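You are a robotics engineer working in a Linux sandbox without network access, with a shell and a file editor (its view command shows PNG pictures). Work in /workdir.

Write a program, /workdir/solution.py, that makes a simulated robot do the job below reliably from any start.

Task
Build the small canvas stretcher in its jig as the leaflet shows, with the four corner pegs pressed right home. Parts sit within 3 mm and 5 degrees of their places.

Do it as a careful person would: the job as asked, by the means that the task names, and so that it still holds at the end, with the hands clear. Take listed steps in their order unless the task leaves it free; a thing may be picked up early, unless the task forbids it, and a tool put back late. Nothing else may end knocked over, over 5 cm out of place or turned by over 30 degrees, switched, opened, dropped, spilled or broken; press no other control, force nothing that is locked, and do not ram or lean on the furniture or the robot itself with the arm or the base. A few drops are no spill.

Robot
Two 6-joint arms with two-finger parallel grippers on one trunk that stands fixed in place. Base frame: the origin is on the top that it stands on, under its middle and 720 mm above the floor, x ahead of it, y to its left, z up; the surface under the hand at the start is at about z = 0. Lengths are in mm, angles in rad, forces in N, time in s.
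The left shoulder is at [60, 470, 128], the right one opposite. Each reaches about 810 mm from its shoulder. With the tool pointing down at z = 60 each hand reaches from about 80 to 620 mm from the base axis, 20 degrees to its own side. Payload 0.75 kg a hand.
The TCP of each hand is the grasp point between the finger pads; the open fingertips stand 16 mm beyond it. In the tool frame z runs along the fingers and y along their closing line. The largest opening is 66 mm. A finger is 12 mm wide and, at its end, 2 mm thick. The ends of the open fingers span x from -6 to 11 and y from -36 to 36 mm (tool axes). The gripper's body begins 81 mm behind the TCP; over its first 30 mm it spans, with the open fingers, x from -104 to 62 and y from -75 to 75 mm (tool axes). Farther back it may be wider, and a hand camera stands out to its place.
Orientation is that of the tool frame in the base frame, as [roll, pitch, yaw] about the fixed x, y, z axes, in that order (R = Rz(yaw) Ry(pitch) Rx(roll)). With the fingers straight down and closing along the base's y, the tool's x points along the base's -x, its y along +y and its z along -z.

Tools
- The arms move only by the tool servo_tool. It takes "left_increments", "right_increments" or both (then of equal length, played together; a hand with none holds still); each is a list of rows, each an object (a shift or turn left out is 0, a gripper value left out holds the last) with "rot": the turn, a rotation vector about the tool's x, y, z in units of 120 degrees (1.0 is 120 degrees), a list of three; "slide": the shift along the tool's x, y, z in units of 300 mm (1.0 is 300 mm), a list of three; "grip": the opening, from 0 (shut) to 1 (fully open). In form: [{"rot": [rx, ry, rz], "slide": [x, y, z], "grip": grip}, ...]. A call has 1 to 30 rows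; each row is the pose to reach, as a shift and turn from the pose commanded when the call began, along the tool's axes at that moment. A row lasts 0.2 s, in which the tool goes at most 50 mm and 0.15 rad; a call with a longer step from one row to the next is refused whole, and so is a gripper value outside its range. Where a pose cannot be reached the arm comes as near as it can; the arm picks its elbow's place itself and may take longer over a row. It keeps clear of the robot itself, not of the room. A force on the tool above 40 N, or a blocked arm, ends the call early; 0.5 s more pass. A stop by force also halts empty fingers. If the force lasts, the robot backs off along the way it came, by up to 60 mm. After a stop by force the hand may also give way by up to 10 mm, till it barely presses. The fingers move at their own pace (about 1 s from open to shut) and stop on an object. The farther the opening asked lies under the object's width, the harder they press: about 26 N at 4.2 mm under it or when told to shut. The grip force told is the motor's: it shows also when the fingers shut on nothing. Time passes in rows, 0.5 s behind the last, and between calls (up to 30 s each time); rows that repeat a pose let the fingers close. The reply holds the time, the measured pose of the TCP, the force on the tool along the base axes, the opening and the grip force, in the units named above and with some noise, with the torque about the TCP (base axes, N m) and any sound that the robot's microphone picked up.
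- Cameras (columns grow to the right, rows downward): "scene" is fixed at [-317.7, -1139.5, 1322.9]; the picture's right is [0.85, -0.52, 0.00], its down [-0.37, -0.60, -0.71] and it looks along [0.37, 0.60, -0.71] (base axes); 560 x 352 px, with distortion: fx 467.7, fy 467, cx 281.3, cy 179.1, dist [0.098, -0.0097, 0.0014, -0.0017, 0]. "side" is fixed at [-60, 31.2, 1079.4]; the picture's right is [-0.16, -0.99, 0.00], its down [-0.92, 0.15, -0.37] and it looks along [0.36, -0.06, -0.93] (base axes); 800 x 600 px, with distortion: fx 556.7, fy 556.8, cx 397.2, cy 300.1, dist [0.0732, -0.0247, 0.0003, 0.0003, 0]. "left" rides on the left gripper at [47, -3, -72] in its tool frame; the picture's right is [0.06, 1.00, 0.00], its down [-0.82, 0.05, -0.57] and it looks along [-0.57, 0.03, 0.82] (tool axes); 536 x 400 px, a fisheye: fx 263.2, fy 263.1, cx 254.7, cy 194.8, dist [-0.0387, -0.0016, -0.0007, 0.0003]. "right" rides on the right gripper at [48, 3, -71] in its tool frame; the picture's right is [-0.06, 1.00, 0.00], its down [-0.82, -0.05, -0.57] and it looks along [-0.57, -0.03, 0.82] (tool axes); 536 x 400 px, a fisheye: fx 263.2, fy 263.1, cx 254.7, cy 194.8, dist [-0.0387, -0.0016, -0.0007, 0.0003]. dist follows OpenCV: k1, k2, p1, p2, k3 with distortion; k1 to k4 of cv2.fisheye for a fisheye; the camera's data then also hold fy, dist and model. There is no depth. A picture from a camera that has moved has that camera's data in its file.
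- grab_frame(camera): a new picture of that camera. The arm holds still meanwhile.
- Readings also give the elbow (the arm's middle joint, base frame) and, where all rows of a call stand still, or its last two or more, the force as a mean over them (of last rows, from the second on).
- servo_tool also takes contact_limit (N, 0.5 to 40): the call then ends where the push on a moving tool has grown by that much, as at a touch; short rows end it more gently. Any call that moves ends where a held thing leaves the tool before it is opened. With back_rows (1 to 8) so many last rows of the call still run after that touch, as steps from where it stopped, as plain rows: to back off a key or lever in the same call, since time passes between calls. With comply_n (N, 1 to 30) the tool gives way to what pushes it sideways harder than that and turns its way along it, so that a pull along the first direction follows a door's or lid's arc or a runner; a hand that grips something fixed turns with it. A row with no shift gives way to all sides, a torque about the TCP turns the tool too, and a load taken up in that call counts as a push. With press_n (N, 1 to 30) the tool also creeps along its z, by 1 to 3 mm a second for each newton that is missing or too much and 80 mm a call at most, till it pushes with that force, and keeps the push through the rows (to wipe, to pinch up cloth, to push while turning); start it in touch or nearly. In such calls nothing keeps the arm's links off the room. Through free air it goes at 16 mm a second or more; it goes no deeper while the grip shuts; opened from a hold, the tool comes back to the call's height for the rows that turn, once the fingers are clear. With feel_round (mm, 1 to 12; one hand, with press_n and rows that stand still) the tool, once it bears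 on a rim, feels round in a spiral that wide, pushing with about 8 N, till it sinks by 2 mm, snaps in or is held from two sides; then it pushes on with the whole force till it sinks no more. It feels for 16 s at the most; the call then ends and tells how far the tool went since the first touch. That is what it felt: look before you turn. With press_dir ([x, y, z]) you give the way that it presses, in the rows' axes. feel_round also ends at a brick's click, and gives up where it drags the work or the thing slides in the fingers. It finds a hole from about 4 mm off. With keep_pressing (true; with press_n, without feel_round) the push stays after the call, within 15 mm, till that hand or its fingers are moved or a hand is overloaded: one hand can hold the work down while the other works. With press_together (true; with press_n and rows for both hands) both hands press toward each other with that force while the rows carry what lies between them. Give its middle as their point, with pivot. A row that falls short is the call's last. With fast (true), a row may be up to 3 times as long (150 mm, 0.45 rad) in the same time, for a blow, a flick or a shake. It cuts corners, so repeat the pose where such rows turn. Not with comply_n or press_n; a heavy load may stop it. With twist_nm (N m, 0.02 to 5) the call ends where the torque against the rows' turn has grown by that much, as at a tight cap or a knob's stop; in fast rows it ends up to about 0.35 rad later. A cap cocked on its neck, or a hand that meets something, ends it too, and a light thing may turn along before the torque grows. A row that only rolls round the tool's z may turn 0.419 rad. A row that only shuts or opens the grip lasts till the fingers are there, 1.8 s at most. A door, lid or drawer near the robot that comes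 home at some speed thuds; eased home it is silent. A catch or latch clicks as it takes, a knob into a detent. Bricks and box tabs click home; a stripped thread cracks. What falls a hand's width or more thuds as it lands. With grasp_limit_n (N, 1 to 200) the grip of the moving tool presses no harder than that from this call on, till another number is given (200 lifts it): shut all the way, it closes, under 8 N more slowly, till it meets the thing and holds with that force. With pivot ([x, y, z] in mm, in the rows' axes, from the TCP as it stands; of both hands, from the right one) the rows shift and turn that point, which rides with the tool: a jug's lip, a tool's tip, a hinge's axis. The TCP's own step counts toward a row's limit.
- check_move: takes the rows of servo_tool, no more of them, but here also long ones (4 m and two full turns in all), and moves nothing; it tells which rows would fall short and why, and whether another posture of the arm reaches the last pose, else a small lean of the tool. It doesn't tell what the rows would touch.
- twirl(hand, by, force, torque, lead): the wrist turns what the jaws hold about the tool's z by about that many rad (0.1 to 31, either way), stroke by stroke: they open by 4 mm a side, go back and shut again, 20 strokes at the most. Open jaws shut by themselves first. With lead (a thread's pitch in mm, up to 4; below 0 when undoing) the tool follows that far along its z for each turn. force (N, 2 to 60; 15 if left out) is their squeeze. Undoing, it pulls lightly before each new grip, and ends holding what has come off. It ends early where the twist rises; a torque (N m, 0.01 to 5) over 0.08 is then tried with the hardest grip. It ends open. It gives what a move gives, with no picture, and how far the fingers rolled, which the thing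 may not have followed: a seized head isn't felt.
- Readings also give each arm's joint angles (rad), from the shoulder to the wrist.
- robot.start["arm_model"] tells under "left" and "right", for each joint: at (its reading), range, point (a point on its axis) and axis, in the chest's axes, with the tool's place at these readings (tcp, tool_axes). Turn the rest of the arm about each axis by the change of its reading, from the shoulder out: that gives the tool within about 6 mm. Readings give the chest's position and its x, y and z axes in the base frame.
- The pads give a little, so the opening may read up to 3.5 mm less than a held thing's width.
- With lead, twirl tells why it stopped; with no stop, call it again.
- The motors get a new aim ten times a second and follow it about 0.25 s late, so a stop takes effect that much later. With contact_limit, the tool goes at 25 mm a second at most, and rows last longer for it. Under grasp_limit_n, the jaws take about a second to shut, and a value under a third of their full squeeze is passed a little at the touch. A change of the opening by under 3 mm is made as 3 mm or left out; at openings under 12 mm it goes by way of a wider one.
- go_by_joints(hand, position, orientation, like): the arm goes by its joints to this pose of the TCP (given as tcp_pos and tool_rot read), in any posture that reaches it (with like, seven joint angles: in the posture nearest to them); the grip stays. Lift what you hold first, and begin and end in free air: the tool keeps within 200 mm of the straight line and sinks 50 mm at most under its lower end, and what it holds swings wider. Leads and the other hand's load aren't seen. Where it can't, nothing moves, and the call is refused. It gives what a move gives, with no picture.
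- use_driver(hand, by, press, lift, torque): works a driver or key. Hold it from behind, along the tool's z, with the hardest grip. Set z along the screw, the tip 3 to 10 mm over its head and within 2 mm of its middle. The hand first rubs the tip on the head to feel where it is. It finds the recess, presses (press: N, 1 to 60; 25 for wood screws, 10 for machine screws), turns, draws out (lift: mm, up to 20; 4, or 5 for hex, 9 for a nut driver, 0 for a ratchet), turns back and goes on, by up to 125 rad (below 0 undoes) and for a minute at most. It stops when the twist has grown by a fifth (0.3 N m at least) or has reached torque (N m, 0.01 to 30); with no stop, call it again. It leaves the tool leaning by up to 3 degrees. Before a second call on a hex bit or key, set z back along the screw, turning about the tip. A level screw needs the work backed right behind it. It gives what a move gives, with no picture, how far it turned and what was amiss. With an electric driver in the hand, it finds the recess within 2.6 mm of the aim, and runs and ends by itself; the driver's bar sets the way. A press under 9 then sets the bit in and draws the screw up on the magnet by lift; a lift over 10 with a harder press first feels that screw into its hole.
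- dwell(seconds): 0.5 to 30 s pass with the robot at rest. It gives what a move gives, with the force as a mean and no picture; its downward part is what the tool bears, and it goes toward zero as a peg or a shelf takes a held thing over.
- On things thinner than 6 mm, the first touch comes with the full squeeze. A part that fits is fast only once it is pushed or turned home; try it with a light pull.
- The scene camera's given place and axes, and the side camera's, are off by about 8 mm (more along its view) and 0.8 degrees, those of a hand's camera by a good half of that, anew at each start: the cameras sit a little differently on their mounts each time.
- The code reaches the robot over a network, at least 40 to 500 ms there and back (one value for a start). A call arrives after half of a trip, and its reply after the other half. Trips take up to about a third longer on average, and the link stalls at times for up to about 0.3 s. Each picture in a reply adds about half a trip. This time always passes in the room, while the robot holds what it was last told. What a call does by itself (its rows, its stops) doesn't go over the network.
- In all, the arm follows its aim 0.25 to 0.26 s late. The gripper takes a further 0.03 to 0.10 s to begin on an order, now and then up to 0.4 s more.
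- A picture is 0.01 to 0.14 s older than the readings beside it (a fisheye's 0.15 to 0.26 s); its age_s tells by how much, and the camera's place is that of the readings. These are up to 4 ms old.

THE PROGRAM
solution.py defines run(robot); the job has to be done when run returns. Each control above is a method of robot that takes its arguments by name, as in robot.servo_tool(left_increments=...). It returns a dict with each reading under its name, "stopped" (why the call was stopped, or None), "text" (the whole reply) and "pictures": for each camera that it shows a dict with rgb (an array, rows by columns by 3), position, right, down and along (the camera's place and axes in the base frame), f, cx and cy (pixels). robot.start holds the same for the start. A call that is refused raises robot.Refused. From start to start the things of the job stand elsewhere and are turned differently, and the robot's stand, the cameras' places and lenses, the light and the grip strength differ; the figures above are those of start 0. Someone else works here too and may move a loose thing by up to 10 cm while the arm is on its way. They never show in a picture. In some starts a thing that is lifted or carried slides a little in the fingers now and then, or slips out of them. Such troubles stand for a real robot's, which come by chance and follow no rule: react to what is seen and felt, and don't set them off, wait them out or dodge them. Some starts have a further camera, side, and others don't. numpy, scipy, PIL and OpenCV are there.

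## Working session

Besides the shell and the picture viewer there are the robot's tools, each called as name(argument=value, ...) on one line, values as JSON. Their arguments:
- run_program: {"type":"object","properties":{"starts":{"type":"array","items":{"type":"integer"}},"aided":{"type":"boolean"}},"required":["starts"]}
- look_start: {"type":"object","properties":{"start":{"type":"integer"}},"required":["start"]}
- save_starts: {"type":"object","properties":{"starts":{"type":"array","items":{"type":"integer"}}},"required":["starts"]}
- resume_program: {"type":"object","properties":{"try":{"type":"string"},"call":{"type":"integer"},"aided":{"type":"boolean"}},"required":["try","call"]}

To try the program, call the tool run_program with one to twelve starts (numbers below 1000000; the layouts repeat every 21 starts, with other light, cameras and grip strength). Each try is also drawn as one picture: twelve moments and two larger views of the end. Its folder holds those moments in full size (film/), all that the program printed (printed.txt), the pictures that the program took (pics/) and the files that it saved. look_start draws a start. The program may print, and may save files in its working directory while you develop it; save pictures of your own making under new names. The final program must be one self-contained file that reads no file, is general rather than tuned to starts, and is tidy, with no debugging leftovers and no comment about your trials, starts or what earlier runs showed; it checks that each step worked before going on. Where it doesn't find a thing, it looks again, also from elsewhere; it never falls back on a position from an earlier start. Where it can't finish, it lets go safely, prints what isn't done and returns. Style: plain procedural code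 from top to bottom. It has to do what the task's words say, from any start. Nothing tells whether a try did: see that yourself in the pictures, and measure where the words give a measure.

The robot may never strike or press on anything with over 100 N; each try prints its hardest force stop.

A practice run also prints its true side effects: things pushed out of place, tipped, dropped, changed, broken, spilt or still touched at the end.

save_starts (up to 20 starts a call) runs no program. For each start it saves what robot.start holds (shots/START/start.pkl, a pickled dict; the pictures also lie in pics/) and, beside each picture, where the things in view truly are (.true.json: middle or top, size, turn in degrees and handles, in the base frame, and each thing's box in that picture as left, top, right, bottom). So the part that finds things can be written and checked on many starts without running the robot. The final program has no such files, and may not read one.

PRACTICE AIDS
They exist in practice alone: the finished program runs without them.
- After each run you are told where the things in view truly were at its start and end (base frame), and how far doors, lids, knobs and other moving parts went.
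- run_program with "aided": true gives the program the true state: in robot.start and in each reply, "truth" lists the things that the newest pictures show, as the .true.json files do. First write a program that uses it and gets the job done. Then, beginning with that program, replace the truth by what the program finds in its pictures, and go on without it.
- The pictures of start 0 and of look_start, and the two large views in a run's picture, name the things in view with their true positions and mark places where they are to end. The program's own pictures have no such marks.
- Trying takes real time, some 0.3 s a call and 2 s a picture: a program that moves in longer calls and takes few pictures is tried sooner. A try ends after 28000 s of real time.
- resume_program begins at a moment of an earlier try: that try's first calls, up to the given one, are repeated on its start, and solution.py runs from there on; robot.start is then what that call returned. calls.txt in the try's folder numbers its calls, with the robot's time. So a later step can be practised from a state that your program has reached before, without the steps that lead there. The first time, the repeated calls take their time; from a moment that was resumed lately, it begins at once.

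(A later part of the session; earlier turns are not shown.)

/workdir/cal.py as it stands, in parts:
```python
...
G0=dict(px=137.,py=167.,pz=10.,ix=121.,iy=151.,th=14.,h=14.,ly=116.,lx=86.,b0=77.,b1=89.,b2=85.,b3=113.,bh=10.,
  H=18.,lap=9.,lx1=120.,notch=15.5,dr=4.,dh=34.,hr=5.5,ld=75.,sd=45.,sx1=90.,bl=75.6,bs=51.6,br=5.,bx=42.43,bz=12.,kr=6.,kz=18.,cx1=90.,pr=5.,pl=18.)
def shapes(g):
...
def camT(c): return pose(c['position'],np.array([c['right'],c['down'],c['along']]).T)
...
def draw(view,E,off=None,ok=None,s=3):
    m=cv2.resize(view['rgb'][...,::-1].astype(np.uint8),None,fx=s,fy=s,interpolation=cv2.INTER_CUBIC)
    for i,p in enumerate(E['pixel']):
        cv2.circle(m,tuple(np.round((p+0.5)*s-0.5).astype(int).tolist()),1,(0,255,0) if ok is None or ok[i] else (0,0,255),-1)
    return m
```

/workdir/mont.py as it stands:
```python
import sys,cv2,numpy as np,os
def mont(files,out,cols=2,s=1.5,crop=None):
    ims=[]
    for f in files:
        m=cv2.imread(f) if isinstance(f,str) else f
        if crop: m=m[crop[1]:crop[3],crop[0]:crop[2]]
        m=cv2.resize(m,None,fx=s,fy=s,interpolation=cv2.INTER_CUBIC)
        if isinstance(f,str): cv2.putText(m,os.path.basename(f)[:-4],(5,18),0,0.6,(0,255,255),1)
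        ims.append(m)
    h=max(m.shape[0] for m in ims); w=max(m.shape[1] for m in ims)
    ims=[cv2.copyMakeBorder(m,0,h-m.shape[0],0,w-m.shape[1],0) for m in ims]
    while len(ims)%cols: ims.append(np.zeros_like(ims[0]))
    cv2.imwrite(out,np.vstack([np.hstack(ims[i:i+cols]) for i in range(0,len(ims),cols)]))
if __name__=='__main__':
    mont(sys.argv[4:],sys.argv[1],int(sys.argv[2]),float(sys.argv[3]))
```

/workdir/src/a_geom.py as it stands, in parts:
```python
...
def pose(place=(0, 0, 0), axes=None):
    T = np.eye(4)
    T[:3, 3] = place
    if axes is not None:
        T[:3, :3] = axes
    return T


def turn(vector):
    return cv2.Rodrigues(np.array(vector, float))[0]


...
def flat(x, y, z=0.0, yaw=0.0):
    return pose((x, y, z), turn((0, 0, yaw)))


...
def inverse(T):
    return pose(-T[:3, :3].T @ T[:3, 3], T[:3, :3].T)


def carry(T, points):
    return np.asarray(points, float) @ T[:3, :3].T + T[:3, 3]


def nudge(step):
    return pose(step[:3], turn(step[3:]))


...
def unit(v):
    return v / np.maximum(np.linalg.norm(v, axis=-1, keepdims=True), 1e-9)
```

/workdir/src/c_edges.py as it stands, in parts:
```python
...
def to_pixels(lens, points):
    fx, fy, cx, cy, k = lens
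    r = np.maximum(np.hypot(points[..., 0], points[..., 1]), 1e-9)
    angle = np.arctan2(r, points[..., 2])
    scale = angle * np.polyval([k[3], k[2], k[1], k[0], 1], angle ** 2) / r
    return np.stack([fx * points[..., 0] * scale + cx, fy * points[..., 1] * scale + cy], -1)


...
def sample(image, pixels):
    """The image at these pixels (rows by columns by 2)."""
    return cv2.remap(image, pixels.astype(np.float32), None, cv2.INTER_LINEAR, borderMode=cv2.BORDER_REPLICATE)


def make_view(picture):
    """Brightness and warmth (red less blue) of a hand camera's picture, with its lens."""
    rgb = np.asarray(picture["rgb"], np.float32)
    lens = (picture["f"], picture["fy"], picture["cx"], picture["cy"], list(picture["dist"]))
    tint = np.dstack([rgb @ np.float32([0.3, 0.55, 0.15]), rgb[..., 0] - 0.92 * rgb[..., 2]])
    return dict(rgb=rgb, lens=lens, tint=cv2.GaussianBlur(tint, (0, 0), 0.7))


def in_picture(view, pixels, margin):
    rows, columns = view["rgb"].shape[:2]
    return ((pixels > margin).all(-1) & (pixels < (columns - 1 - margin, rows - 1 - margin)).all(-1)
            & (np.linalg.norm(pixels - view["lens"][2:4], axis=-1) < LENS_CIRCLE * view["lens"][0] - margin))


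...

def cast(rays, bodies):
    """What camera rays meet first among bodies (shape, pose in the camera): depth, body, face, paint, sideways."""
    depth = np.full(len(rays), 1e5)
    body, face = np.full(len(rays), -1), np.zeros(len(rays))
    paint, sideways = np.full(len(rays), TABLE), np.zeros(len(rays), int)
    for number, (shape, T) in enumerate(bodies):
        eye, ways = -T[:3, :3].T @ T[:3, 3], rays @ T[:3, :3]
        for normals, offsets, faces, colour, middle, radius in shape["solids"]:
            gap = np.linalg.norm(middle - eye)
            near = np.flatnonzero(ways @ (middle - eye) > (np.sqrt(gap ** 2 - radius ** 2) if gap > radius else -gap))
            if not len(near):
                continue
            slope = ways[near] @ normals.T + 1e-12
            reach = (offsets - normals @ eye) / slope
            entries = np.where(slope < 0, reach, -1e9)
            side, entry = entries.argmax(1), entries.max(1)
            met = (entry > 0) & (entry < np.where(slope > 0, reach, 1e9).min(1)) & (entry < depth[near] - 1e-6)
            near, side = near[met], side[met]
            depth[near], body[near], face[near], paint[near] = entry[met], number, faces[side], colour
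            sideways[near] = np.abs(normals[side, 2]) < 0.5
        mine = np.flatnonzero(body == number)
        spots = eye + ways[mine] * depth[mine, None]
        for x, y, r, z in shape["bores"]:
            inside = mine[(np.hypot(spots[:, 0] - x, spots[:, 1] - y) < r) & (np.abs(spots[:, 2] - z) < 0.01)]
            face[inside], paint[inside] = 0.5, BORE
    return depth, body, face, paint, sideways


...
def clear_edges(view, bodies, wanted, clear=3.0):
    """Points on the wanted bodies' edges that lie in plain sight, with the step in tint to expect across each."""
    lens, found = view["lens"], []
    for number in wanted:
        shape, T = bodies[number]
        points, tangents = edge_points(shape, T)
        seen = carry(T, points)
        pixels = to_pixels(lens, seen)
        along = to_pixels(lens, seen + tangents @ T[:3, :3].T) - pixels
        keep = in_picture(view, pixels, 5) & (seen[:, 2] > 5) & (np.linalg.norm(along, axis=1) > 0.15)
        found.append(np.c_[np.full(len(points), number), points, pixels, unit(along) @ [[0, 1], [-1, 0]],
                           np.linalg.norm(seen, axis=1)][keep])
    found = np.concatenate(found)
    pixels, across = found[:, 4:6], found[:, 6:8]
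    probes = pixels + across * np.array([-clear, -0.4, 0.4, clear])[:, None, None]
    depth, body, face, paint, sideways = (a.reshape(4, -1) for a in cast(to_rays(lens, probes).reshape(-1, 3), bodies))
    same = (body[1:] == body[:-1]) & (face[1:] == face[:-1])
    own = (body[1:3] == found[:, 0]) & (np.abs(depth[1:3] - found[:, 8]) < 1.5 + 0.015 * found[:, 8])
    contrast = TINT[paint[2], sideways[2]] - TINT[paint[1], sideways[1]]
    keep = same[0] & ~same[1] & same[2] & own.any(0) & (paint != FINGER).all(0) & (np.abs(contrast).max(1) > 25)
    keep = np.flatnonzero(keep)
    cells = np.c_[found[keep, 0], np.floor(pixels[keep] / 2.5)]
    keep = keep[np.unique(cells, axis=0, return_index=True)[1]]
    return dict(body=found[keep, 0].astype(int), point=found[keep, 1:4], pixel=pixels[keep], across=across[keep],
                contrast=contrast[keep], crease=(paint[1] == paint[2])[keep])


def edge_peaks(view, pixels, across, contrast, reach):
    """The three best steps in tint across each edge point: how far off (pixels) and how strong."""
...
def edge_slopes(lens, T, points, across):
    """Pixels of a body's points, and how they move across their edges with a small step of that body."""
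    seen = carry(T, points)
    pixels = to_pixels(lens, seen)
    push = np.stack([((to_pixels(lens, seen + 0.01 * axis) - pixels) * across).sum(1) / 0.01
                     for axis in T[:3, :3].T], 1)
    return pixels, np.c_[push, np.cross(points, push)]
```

View /workdir/w/a.png

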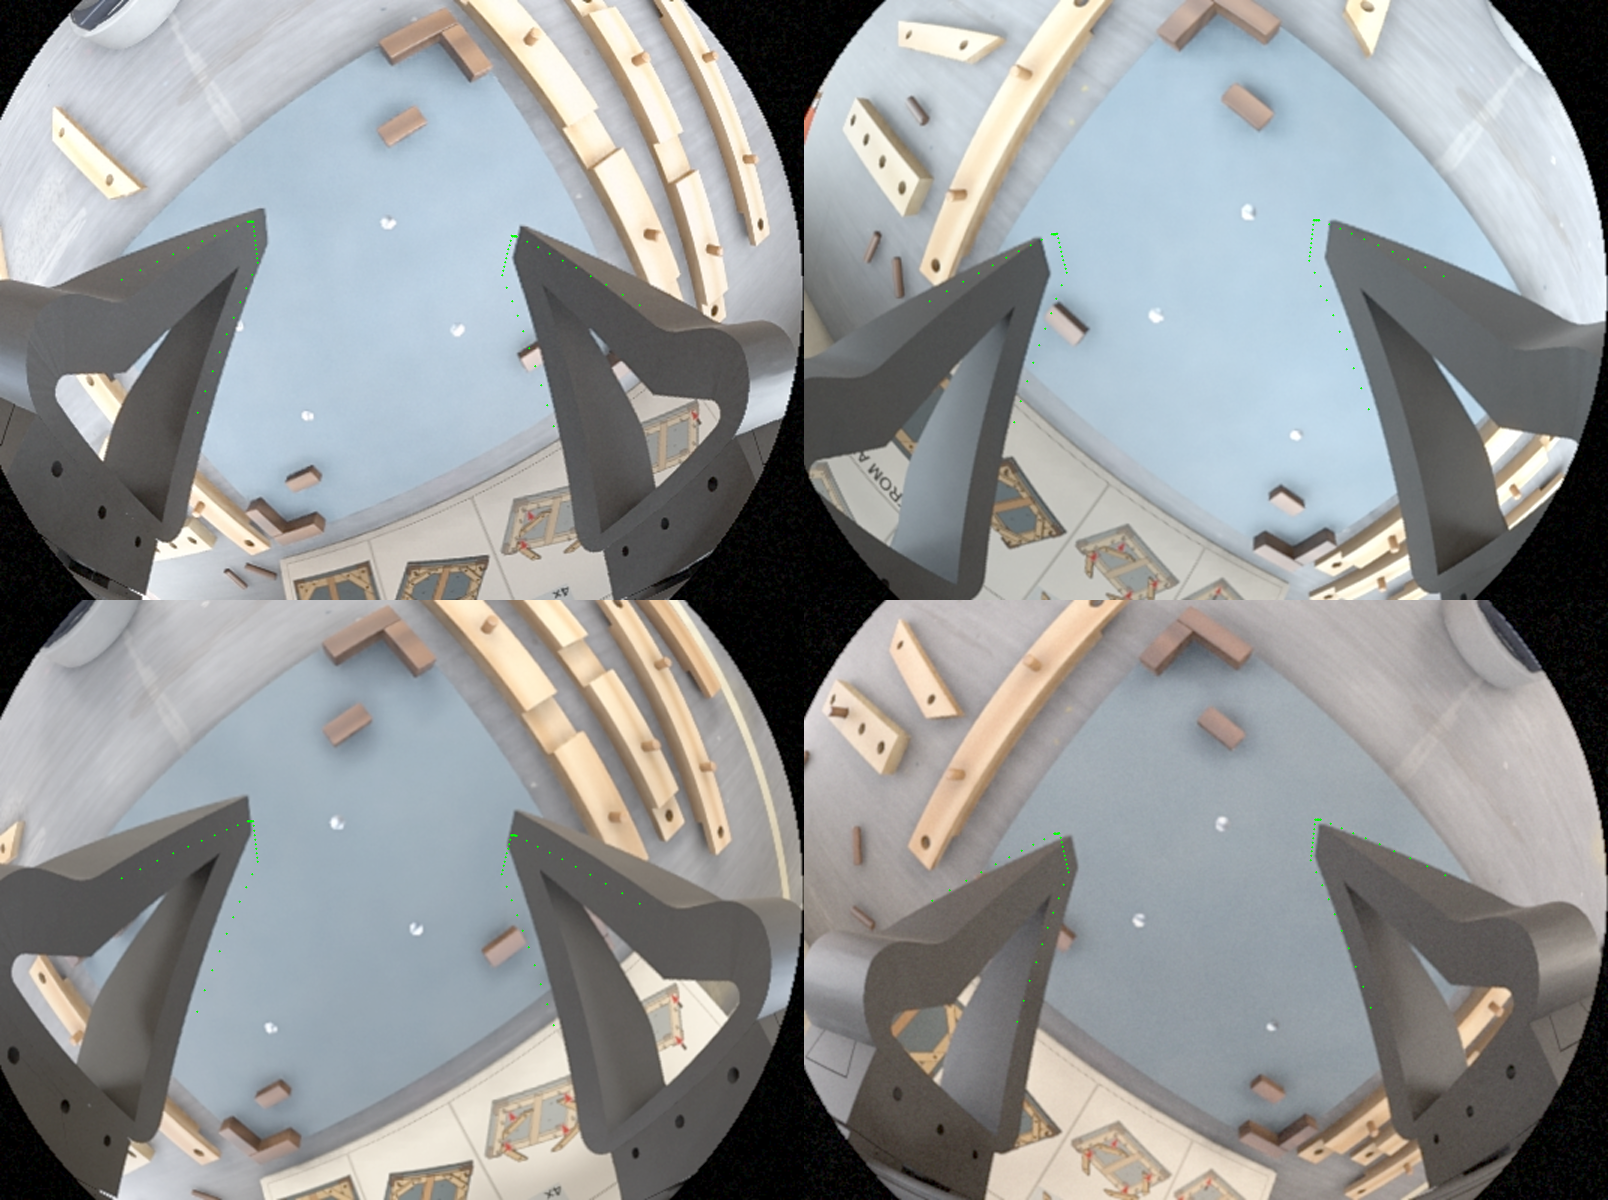

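```bash
cd /workdir; cat > fing.py <<'EOF'
from cal import *
from scipy.optimize import least_squares
np.set_printoptions(linewidth=200,suppress=True,precision=2)
MOUNT={'left':pose([47.5,-2.8,-71.6],turn([-0.4898,-0.4619,1.4594])),'right':pose([47.5,2.8,-72.5],turn([-0.4685,-0.4982,1.5742]))}
data=[]
for run in ('004_start2','004_start5'):
    st,L=pickle.load(open(f'runs/{run}/log.pkl','rb'))
    for h in HANDS:
        D=[e for e in L if e['h']==h and e['tag']=='grip']
        data.append((MOUNT[h],[(make_view(e['pic']),e['r'][h+'_opening']) for e in D if e['r'][h+'_opening']>5]))
# A (on outer near edge, z=-20), B tip near outer, C1, C2 tip inner edge, D (z=-10), E (z=-35)
def verts(p): return np.array([[p[0],p[1],-20],[p[2],p[3],p[4]],[p[2],p[5],p[4]],[p[6],p[5],p[4]],[p[7],p[8],-8],[p[9],p[10],-35]])
def pts(p,o,segs=((0,1,14),(2,3,6),(3,4,10),(4,5,10))):
    V=verts(p)+[0,o/2,0]; P=[];T=[]
    for s in(-1,1):
        for a,b,n in segs:
            t=np.linspace(0.15,0.85,n)[:,None]; P.append((V[a]+t*(V[b]-V[a]))*[1,s,1]); T.append(np.tile(unit(V[b]-V[a])*[1,s,1]*s,(n,1)))
    return np.concatenate(P),np.concatenate(T)
p0=np.array([14,11,6,1.5,16,0,-5,-9,1,-13,2.])
x=np.r_[p0,np.zeros(24)]
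for reach in (16,10,6,3,2,2):
    obs=[]
    for i,(M,V) in enumerate(data):
        Mi=inverse(pose(x[11+6*i:14+6*i])@M@nudge(np.r_[0,0,0,x[14+6*i:17+6*i]]))
        for v,o in V:
            P,T=pts(x[:11],o); px=to_pixels(v['lens'],carry(Mi,P)); n=unit(to_pixels(v['lens'],carry(Mi,P+T))-px)@[[0,1],[-1,0]]
            w,s=edge_peaks(v,px,n,np.tile([-1.,0],(len(P),1)),np.full(len(P),float(reach)))
            obs.append((i,v,o,px+n*w[:,:1],n,s[:,0]>8))
    def res(x):
        r=[]
        for i,v,o,t,n,ok in obs:
            Mi=inverse(pose(x[11+6*i:14+6*i])@data[i][0]@nudge(np.r_[0,0,0,x[14+6*i:17+6*i]]))
            r.append(((to_pixels(v['lens'],carry(Mi,pts(x[:11],o)[0]))-t)*n).sum(1)[ok]/0.3)
        return np.r_[np.concatenate(r),x[11:]/np.tile([3,3,3,.006,.006,.006],4),(x[4]-16)*10,(x[2]+x[6])*10,(x[:11]-p0)/10]
    so=least_squares(res,x,loss='soft_l1',x_scale='jac'); x=so.x
    print(reach,np.median(np.abs(so.fun))*0.3,len(so.fun))
print(verts(x)); print(x[11:].reshape(4,6)*[1,1,1,57.3,57.3,57.3])
ims=[]
for i,(M,V) in enumerate(data):
    v,o=V[[4,3,1,0][i]]
    Mi=inverse(pose(x[11+6*i:14+6*i])@M@nudge(np.r_[0,0,0,x[14+6*i:17+6*i]]))
    ims.append(draw(v,dict(pixel=to_pixels(v['lens'],carry(Mi,pts(x[:11],o)[0]))))[300:1000,150:1450])
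mont(ims,'w/a.png',2,0.6)
EOF
python3 fing.py
```

```text
16 1.003536396627153 154
10 1.364458391613566 375
6 1.3390196219599952 326
3 0.45117869989846904 186
2 0.42180750004844075 211
2 0.27151798293413787 228
[[ 15.71 -23.75 -20.  ]
 [ -2.28 -18.98  16.05]
 [ -2.28  -0.09  16.05]
 [  2.29  -0.09  16.05]
 [-30.82   5.12  -8.  ]
 [ 10.33 -14.87 -35.  ]]
[[-12.72  -1.38   6.54  -1.37   0.12  -7.71]
 [-12.05  -4.56  -7.32   0.32   0.74  -0.6 ]
 [-11.11   0.27   0.42   0.05   1.33  -4.36]
 [ -8.99  -9.94   2.79   0.29   4.08   0.55]]
```

View /workdir/w/a.png

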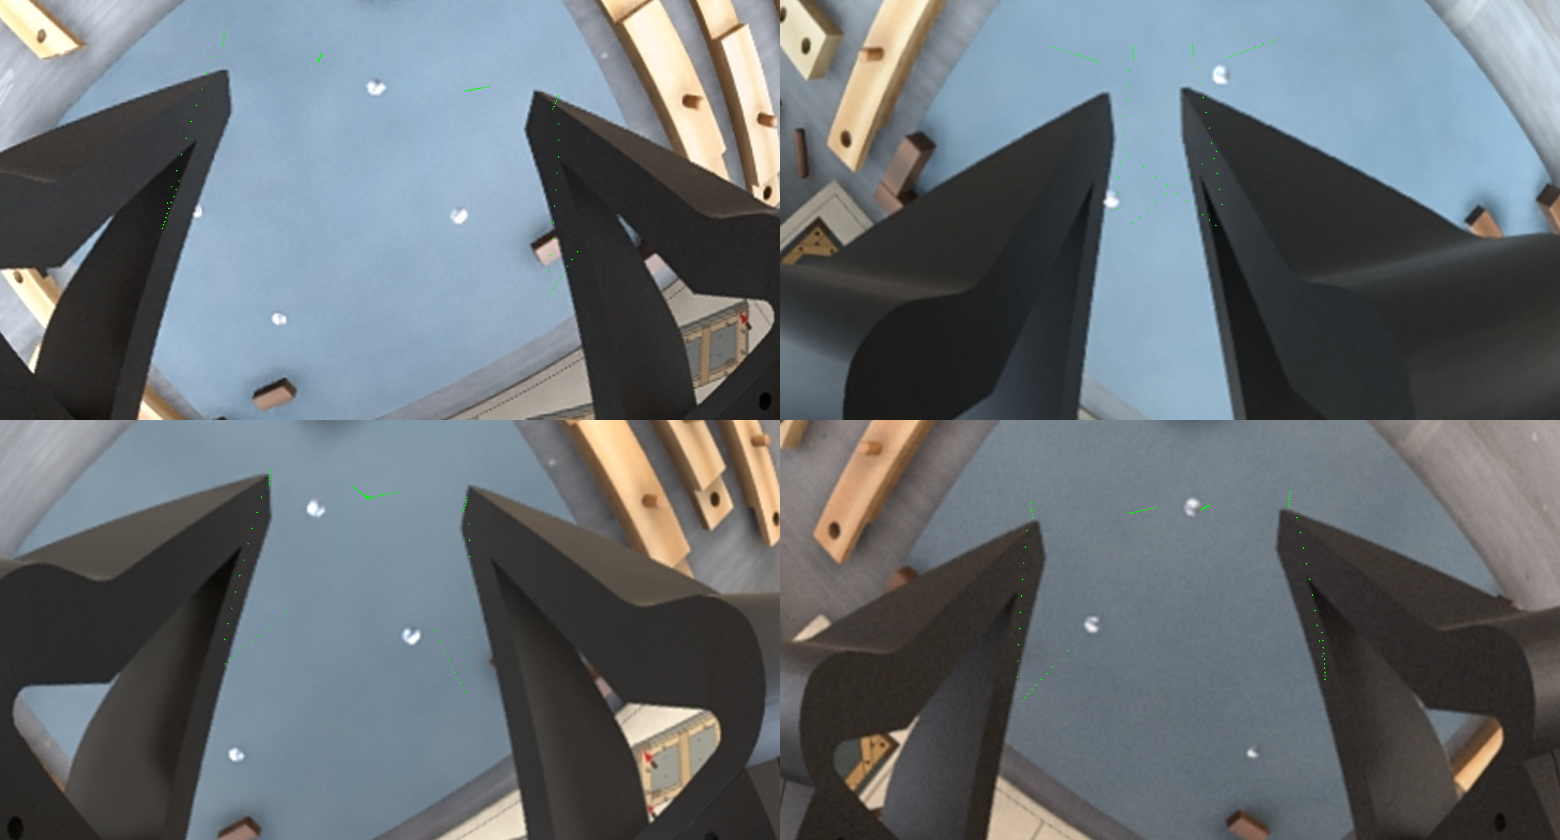

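```bash
cd /workdir; sed -i 's/np.tile(\[-1.,0\]/np.tile([1.,0]/' fing.py; python3 fing.py
```

```text
16 0.33479756968350854 1631
10 0.16414117691433322 1617
6 0.14114223558223865 1572
3 0.12271685539289948 1508
2 0.11555721354667145 1480
2 0.11163106600465303 1481
[[ 12.07  17.68 -20.  ]
 [  4.9    1.91  15.99]
 [  4.9   -0.03  15.99]
 [ -4.9   -0.03  15.99]
 [-13.84   2.47  -8.  ]
 [-23.73   5.22 -35.  ]]
[[-2.85 -2.52 -2.25 -0.31  0.02 -0.41]
 [-5.45  0.8  11.1  -0.35 -0.36  0.18]
 [-7.79  0.37  6.13  0.37  0.24  0.3 ]
 [ 1.48 -2.03 -3.09  0.   -0.04 -0.31]]
```

View /workdir/w/a.png

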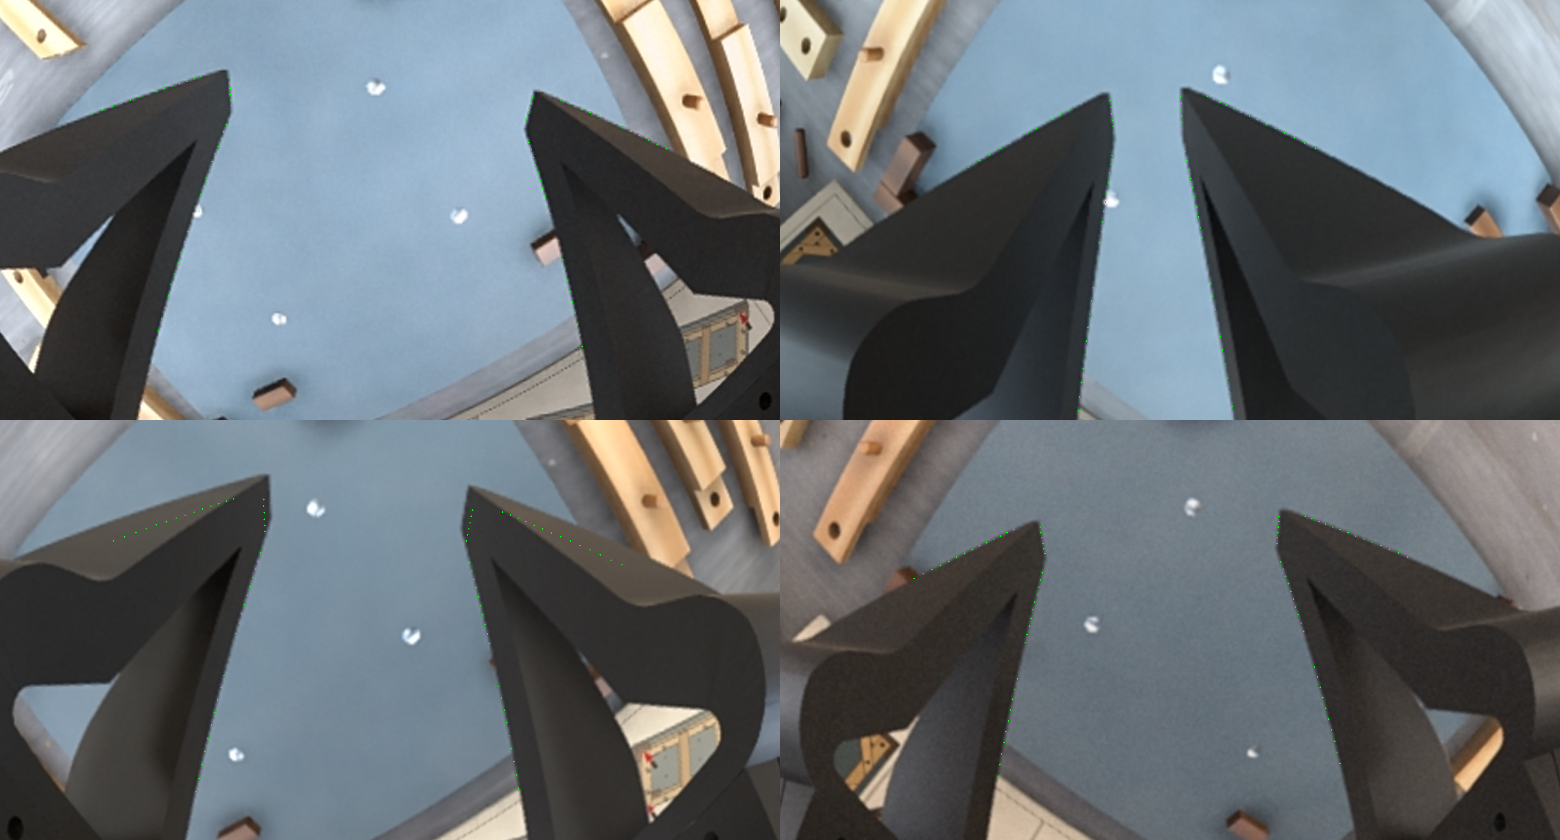

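```bash
cd /workdir; python3 - <<'EOF'
s=open('fing.py').read()
s=s.replace("p0=np.array([14,11,6,1.5,16,0,-5,-9,1,-13,2.])\nx=np.r_[p0,np.zeros(24)]\nfor reach in (16,10,6,3,2,2):","""p0=np.array([12.07,17.68,4.9,1.91,16,0,-4.9,-13.84,2.47,-23.73,5.22])
for i in range(20):
    if i in (2,5): continue
    s=pickle.load(open(f'shots/{i}/start.pkl','rb'))
    for h in HANDS: data.append((MOUNT[h],[(make_view(s['pictures'][h]),66.)]))
x=np.r_[p0,np.zeros(6*len(data))]
g=np.arange(-16,16.1,1.0); grid=np.stack(np.meshgrid(g,g[6:-6],g),-1).reshape(-1,3)
for i,(M,V) in enumerate(data):
    v,o=V[-1]; P,T=pts(p0,o); Mi=inverse(M)
    px=to_pixels(v['lens'],carry(Mi,P)); n=unit(to_pixels(v['lens'],carry(Mi,P+T))-px)@[[0,1],[-1,0]]
    px=to_pixels(v['lens'],carry(Mi,P-grid[:,None])); Y=np.log(v['tint'][...,0]+10)
    sc=np.clip(sample(Y,px+2.5*n)-sample(Y,px-2.5*n),-0.2,0.6).mean(1)
    x[11+6*i:14+6*i]=grid[sc.argmax()]
for reach in (4,3,2):""")
s=s.replace("[3,3,3,.006,.006,.006],4)","[4,4,4,.005,.005,.005],len(data))").replace("(x[2]+x[6])*10,","")
s=s.replace("print(x[11:].reshape(4,6)*[1,1,1,57.3,57.3,57.3])","X=x[11:].reshape(-1,6)*[1,1,1,57.3,57.3,57.3]; print(X[:4],X.mean(0),X.std(0),np.abs(X).max(0),X[0::2].mean(0),X[1::2].mean(0),sep='\\n'); r=np.abs(so.fun); k=np.cumsum([0]+[o[5].sum() for o in obs]); print([(round(float(np.median(r[a:b]))*.3,2),int(b-a)) for a,b in zip(k,k[1:])])")
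s=s[:s.index("ims=[]")]
open('fing2.py','w').write(s)
EOF
time python3 fing2.py
```

```text
4 0.082256756423952 4429
3 0.07805440455725493 4431
2 0.07776613410814216 4419
[[ 16.3   17.59 -20.  ]
 [  9.19   1.88  15.98]
 [  9.19  -0.04  15.98]
 [ -0.68  -0.04  15.98]
 [ -9.4    2.37  -8.  ]
 [-19.32   5.14 -35.  ]]
[[ 1.27 -2.46 -2.3  -0.22 -0.01 -0.41]
 [-1.3   0.76 11.05 -0.27 -0.35  0.17]
 [-4.27  0.13 -0.07  0.13  0.35  0.2 ]
 [ 5.59 -2.05 -3.13  0.08 -0.03 -0.31]]
[-0.12 -0.05  2.9  -0.02  0.26 -0.06]
[3.87 2.56 6.92 0.25 0.59 0.42]
[ 9.07  6.26 16.61  0.63  2.27  1.24]
[ 0.99  0.73 -0.46 -0.01  0.29  0.04]
[-1.23 -0.83  6.25 -0.03  0.24 -0.17]
[(0.07, 80), (0.06, 80), (0.11, 80), (0.11, 80), (0.08, 80), (0.07, 77), (0.07, 79), (0.07, 80), (0.11, 80), (0.07, 80), (0.06, 72), (0.09, 77), (0.08, 80), (0.09, 80), (0.07, 71), (0.06, 79), (0.12, 80), (0.09, 80), (0.17, 80), (0.08, 79), (0.06, 70), (0.1, 73), (0.06, 77), (0.11, 78), (0.05, 61), (0.06, 68), (0.08, 78), (0.07, 78), (0.06, 76), (0.12, 63), (0.06, 77), (0.05, 68), (0.06, 77), (0.11, 73), (0.07, 69), (0.05, 78), (0.07, 72), (0.05, 63), (0.06, 74), (0.08, 69), (0.07, 75), (0.06, 65), (0.06, 79), (0.12, 73), (0.06, 74), (0.07, 78), (0.2, 57), (0.06, 68), (0.07, 69), (0.1, 70), (0.08, 75), (0.06, 79), (0.06, 63), (0.06, 68), (0.04, 78), (0.08, 80)]
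real	1m56.045s
user	2m3.043s
sys	0m1.588s
```

```bash
cd /workdir; python3 - <<'EOF'
s=open('src/c_edges.py').read()
old=s[s.index("def in_picture"):s.index("def cast")]
new='''def finger_outline(opening, side):
    """A finger's outline as its hand's camera sees it (tool axes): from the knuckle over the tip to the root."""
    return (np.array([(14.55, 17.6, -20), (7.43, 1.9, 16), (7.43, 0, 16), (-2.43, 0, 16), (-11.15, 2.4, -8),
                      (-21.1, 5.15, -35), (-32, 8.2, -65)]) + (0, opening / 2, 0)) * (1, side, 1)


def mark_room(view, mount, opening):
    """For each pixel, how far it is from the fingers and from the rim of the lens."""
    rows, columns = view["rgb"].shape[:2]
    free = np.zeros((rows, columns), np.uint8)
    cv2.circle(free, np.int32(view["lens"][2:4]), int(0.98 * view["lens"][0]), 1, -1)
    free[[0, -1]] = free[:, [0, -1]] = 0
    for side in (-1, 1):
        line = finger_outline(opening, side)
        line = np.r_[line[:1] + [(0, 150 * side, 0), (0, 12 * side, 0)], line, line[-1:] + (0, 150 * side, 0)]
        line = np.concatenate([np.linspace(a, b, 8) for a, b in zip(line, line[1:])])
        cv2.fillPoly(free, [np.int32(np.round(to_pixels(view["lens"], carry(inverse(mount), line))))], 0)
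    view["room"] = cv2.distanceTransform(free, cv2.DIST_L2, 3)


'''
s=s.replace(old,new).replace("keep = in_picture(view, pixels, 5) &","keep = (sample(view[\"room\"], pixels[None])[0] > 4.5) &").replace(" & (paint != FINGER).all(0)","")
open('src/c_edges.py','w').write(s)
EOF
cat > ba.py <<'EOF'
from cal import *
from scipy.spatial import cKDTree
np.set_printoptions(linewidth=200,suppress=True,precision=2)
MOUNT={'left':pose([47.5,-2.8,-71.6],turn([-0.4898,-0.4619,1.4594])),'right':pose([47.5,2.8,-72.5],turn([-0.4685,-0.4982,1.5742]))}
def mountfit(h,V):
    g=np.arange(-20,20.1,1.0); grid=np.stack(np.meshgrid(g[6:-6],g[10:-10],g),-1).reshape(-1,3); M=MOUNT[h]; sc=0
    def pts(o):
        P=[];T=[]
        for s in(-1,1):
            L=finger_outline(o,s)
            for a,n in((0,14),(2,6),(3,10),(4,10)):
                P.append(L[a]+np.linspace(.15,.85,n)[:,None]*(L[a+1]-L[a])); T.append(np.tile(unit(L[a+1]-L[a])*s,(n,1)))
        return np.concatenate(P),np.concatenate(T)
    v,o=V[-1]; P,T=pts(o); Mi=inverse(M)
    px=to_pixels(v['lens'],carry(Mi,P)); n=unit(to_pixels(v['lens'],carry(Mi,P+T))-px)@[[0,1],[-1,0]]
    px=to_pixels(v['lens'],carry(Mi,P-grid[:,None])); Y=np.log(v['tint'][...,0]+10)
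    x=np.r_[grid[np.clip(sample(Y,px+2.5*n)-sample(Y,px-2.5*n),-0.2,0.6).mean(1).argmax()],0,0,0]
    from scipy.optimize import least_squares
    F=lambda x: pose(x[:3])@M@pose(axes=turn(x[3:]))
    for reach in (4,2):
        obs=[]
        for v,o in V:
            P,T=pts(o); Mi=inverse(F(x)); px=to_pixels(v['lens'],carry(Mi,P)); n=unit(to_pixels(v['lens'],carry(Mi,P+T))-px)@[[0,1],[-1,0]]
            w,s=edge_peaks(v,px,n,np.tile([1.,0],(len(P),1)),np.full(len(P),float(reach))); k=s[:,0]>8
            obs.append((v,P[k],(px+n*w[:,:1])[k],n[k]))
        x=least_squares(lambda x:np.r_[np.concatenate([((to_pixels(v['lens'],carry(inverse(F(x)),P))-t)*n).sum(1) for v,P,t,n in obs])/.3,x/[5,5,8,.006,.006,.006]],x,loss='soft_l1',x_scale='jac').x
    print(h,x*[1,1,1,57.3,57.3,57.3])
    return F(x)
def track(v,C,bodies,wanted,reaches):
    for reach in reaches:
        B=[(s,inverse(C)@T) for s,T in bodies]
        E=clear_edges(v,B,wanted)
        if reach>4: E={k:a[~E['crease']] for k,a in E.items()}
        w,s=edge_peaks(v,E['pixel'],E['across'],E['contrast'],np.full(len(E['body']),float(reach)))
        tgt=E['pixel']+E['across']*w[:,:1]; ok=s[:,0]>4
        Pw=np.array([bodies[b][1][:3,:3]@p+bodies[b][1][:3,3] for b,p in zip(E['body'],E['point'])])
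        for it in range(6):
            px,J=edge_slopes(v['lens'],inverse(C),Pw,E['across']); r=((tgt-px)*E['across']).sum(1)
            W=ok/(1+(r/max(0.5,reach/2/(1+it)))**2)
            H=J.T@(J*W[:,None])
            C=inverse(inverse(C)@nudge(np.linalg.solve(H+np.diag([1e-3]*3+[100]*3),J.T@(W*r))))
    E['tgt']=tgt; E['ok']=ok&(np.abs(r)<1.2); E['r']=r
    return C,E
if __name__=='__main__':
  S=shapes(G0); OUT={}
  for run,i in (('004_start2',2),('004_start5',5)):
    st,L=pickle.load(open(f'runs/{run}/log.pkl','rb'))
    J=flat(330,0)
    gx,gy=np.meshgrid(np.linspace(-150,150,31),np.linspace(-180,180,37)); gp=np.c_[gx.ravel(),gy.ravel(),np.full(gx.size,10.)]
    sg=np.where((np.abs(gp[:,0])<137)&(np.abs(gp[:,1])<167),-1,1.)
    for h in HANDS:
        M=mountfit(h,[(make_view(e['pic']),e['r'][h+'_opening']) for e in L if e['h']==h and e['tag']=='grip' and e['r'][h+'_opening']>5])
        res=[]
        for e in L:
            if e['h']!=h or not e['pic'] or e['tag']=='grip': continue
            v=make_view(e['pic']); mark_room(v,M,66.)
            Tr=camT(e['pic'])@inverse(MOUNT[h]); C=Tr@M
            w=np.clip(v['tint'][...,1]/(v['tint'][...,0]+10),-0.25,0.0); w=w-(-0.125); w=cv2.GaussianBlur(w*(v['room']>2),(0,0),2)
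            from scipy.optimize import minimize
            def f(x): return -(sample(w,to_pixels(v['lens'],carry(inverse(C@nudge(x*[5,5,5,.02,.02,.02]))@J,gp))[None])[0]*sg).mean()+1e-5*x@x
            x=minimize(f,np.zeros(6),method='Powell',options=dict(xtol=.05,ftol=1e-4)).x
            C2,E=track(v,C@nudge(x*[5,5,5,.02,.02,.02]),[(S['jig'],J)],[0],(12,12,8,5,3,2))
            res.append(dict(e=e,Tr=Tr,C=C2,M=M,q=E['ok'].mean()))
            if len(res)in(1,30,40) and h=='right': cv2.imwrite(f'w/t{i}_{len(res)}.png',draw(v,E,ok=E['ok']))
        print(np.array([r['q'] for r in res]))
        OUT[i,h]=res
  pickle.dump(OUT,open('w/ba0.pkl','wb'))
EOF
time python3 ba.py; python3 mont.py w/a.png 2 0.5 w/t2_1.png w/t2_30.png w/t5_30.png w/t5_40.png
```

```text
left [-0.48 -2.47 -2.43 -0.18 -0.   -0.41]
[0.96 0.97 0.95 0.96 0.96 0.95 0.96 0.96 0.96 0.96 0.95 0.95 0.96 0.96 0.96 0.96 0.97 0.95 0.95 0.95 0.95 0.96 0.96 0.95 0.96 0.95 0.95 0.24 0.95 0.96 0.97 0.95 0.96 0.97 0.91 0.95 0.97 0.82 0.93
 0.97 0.96 0.94 0.97 0.91 0.95 0.95 0.26 0.93 0.94 0.97]
right [-3.05  0.77 10.93 -0.23 -0.35  0.17]
[0.94 0.94 0.95 0.96 0.95 0.93 0.94 0.95 0.94 0.95 0.94 0.94 0.95 0.95 0.96 0.95 0.94 0.94 0.93 0.94 0.93 0.95 0.94 0.95 0.95 0.95 0.95 0.31 0.96 0.84 0.34 0.2  0.21 0.22 0.69 0.96 0.2  0.29 0.96
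 0.94 0.39 0.23 0.35 0.25 0.23 0.23 0.96 0.98 0.36 0.28]
left [-6.04  0.12 -0.22  0.18  0.35  0.2 ]
[0.86 0.86 0.87 0.88 0.93 0.92 0.91 0.9  0.89 0.92 0.86 0.86 0.92 0.87 0.93 0.91 0.89 0.91 0.87 0.92 0.88 0.91 0.86 0.9  0.95 0.85 0.83 0.85 0.87 0.91 0.94 0.88 0.93 0.94 0.7  0.98 0.94 0.95 0.88
 0.9  0.89 0.9  0.9  0.85 0.94 0.9  0.3  0.85 0.97 0.96]
right [ 3.83 -2.04 -3.28  0.13 -0.04 -0.31]
[0.82 0.79 0.78 0.8  0.83 0.79 0.85 0.82 0.8  0.8  0.82 0.79 0.79 0.82 0.84 0.76 0.83 0.82 0.84 0.81 0.78 0.83 0.83 0.75 0.81 0.74 0.88 0.79 0.88 0.8  0.79 0.75 0.82 0.13 0.82 0.91 0.88 0.82 0.85
 0.23 0.85 0.05 0.85 0.91 0.07 0.32 0.88 0.09 0.63 0.49]
real	0m20.746s
user	0m19.771s
sys	0m1.068s
```

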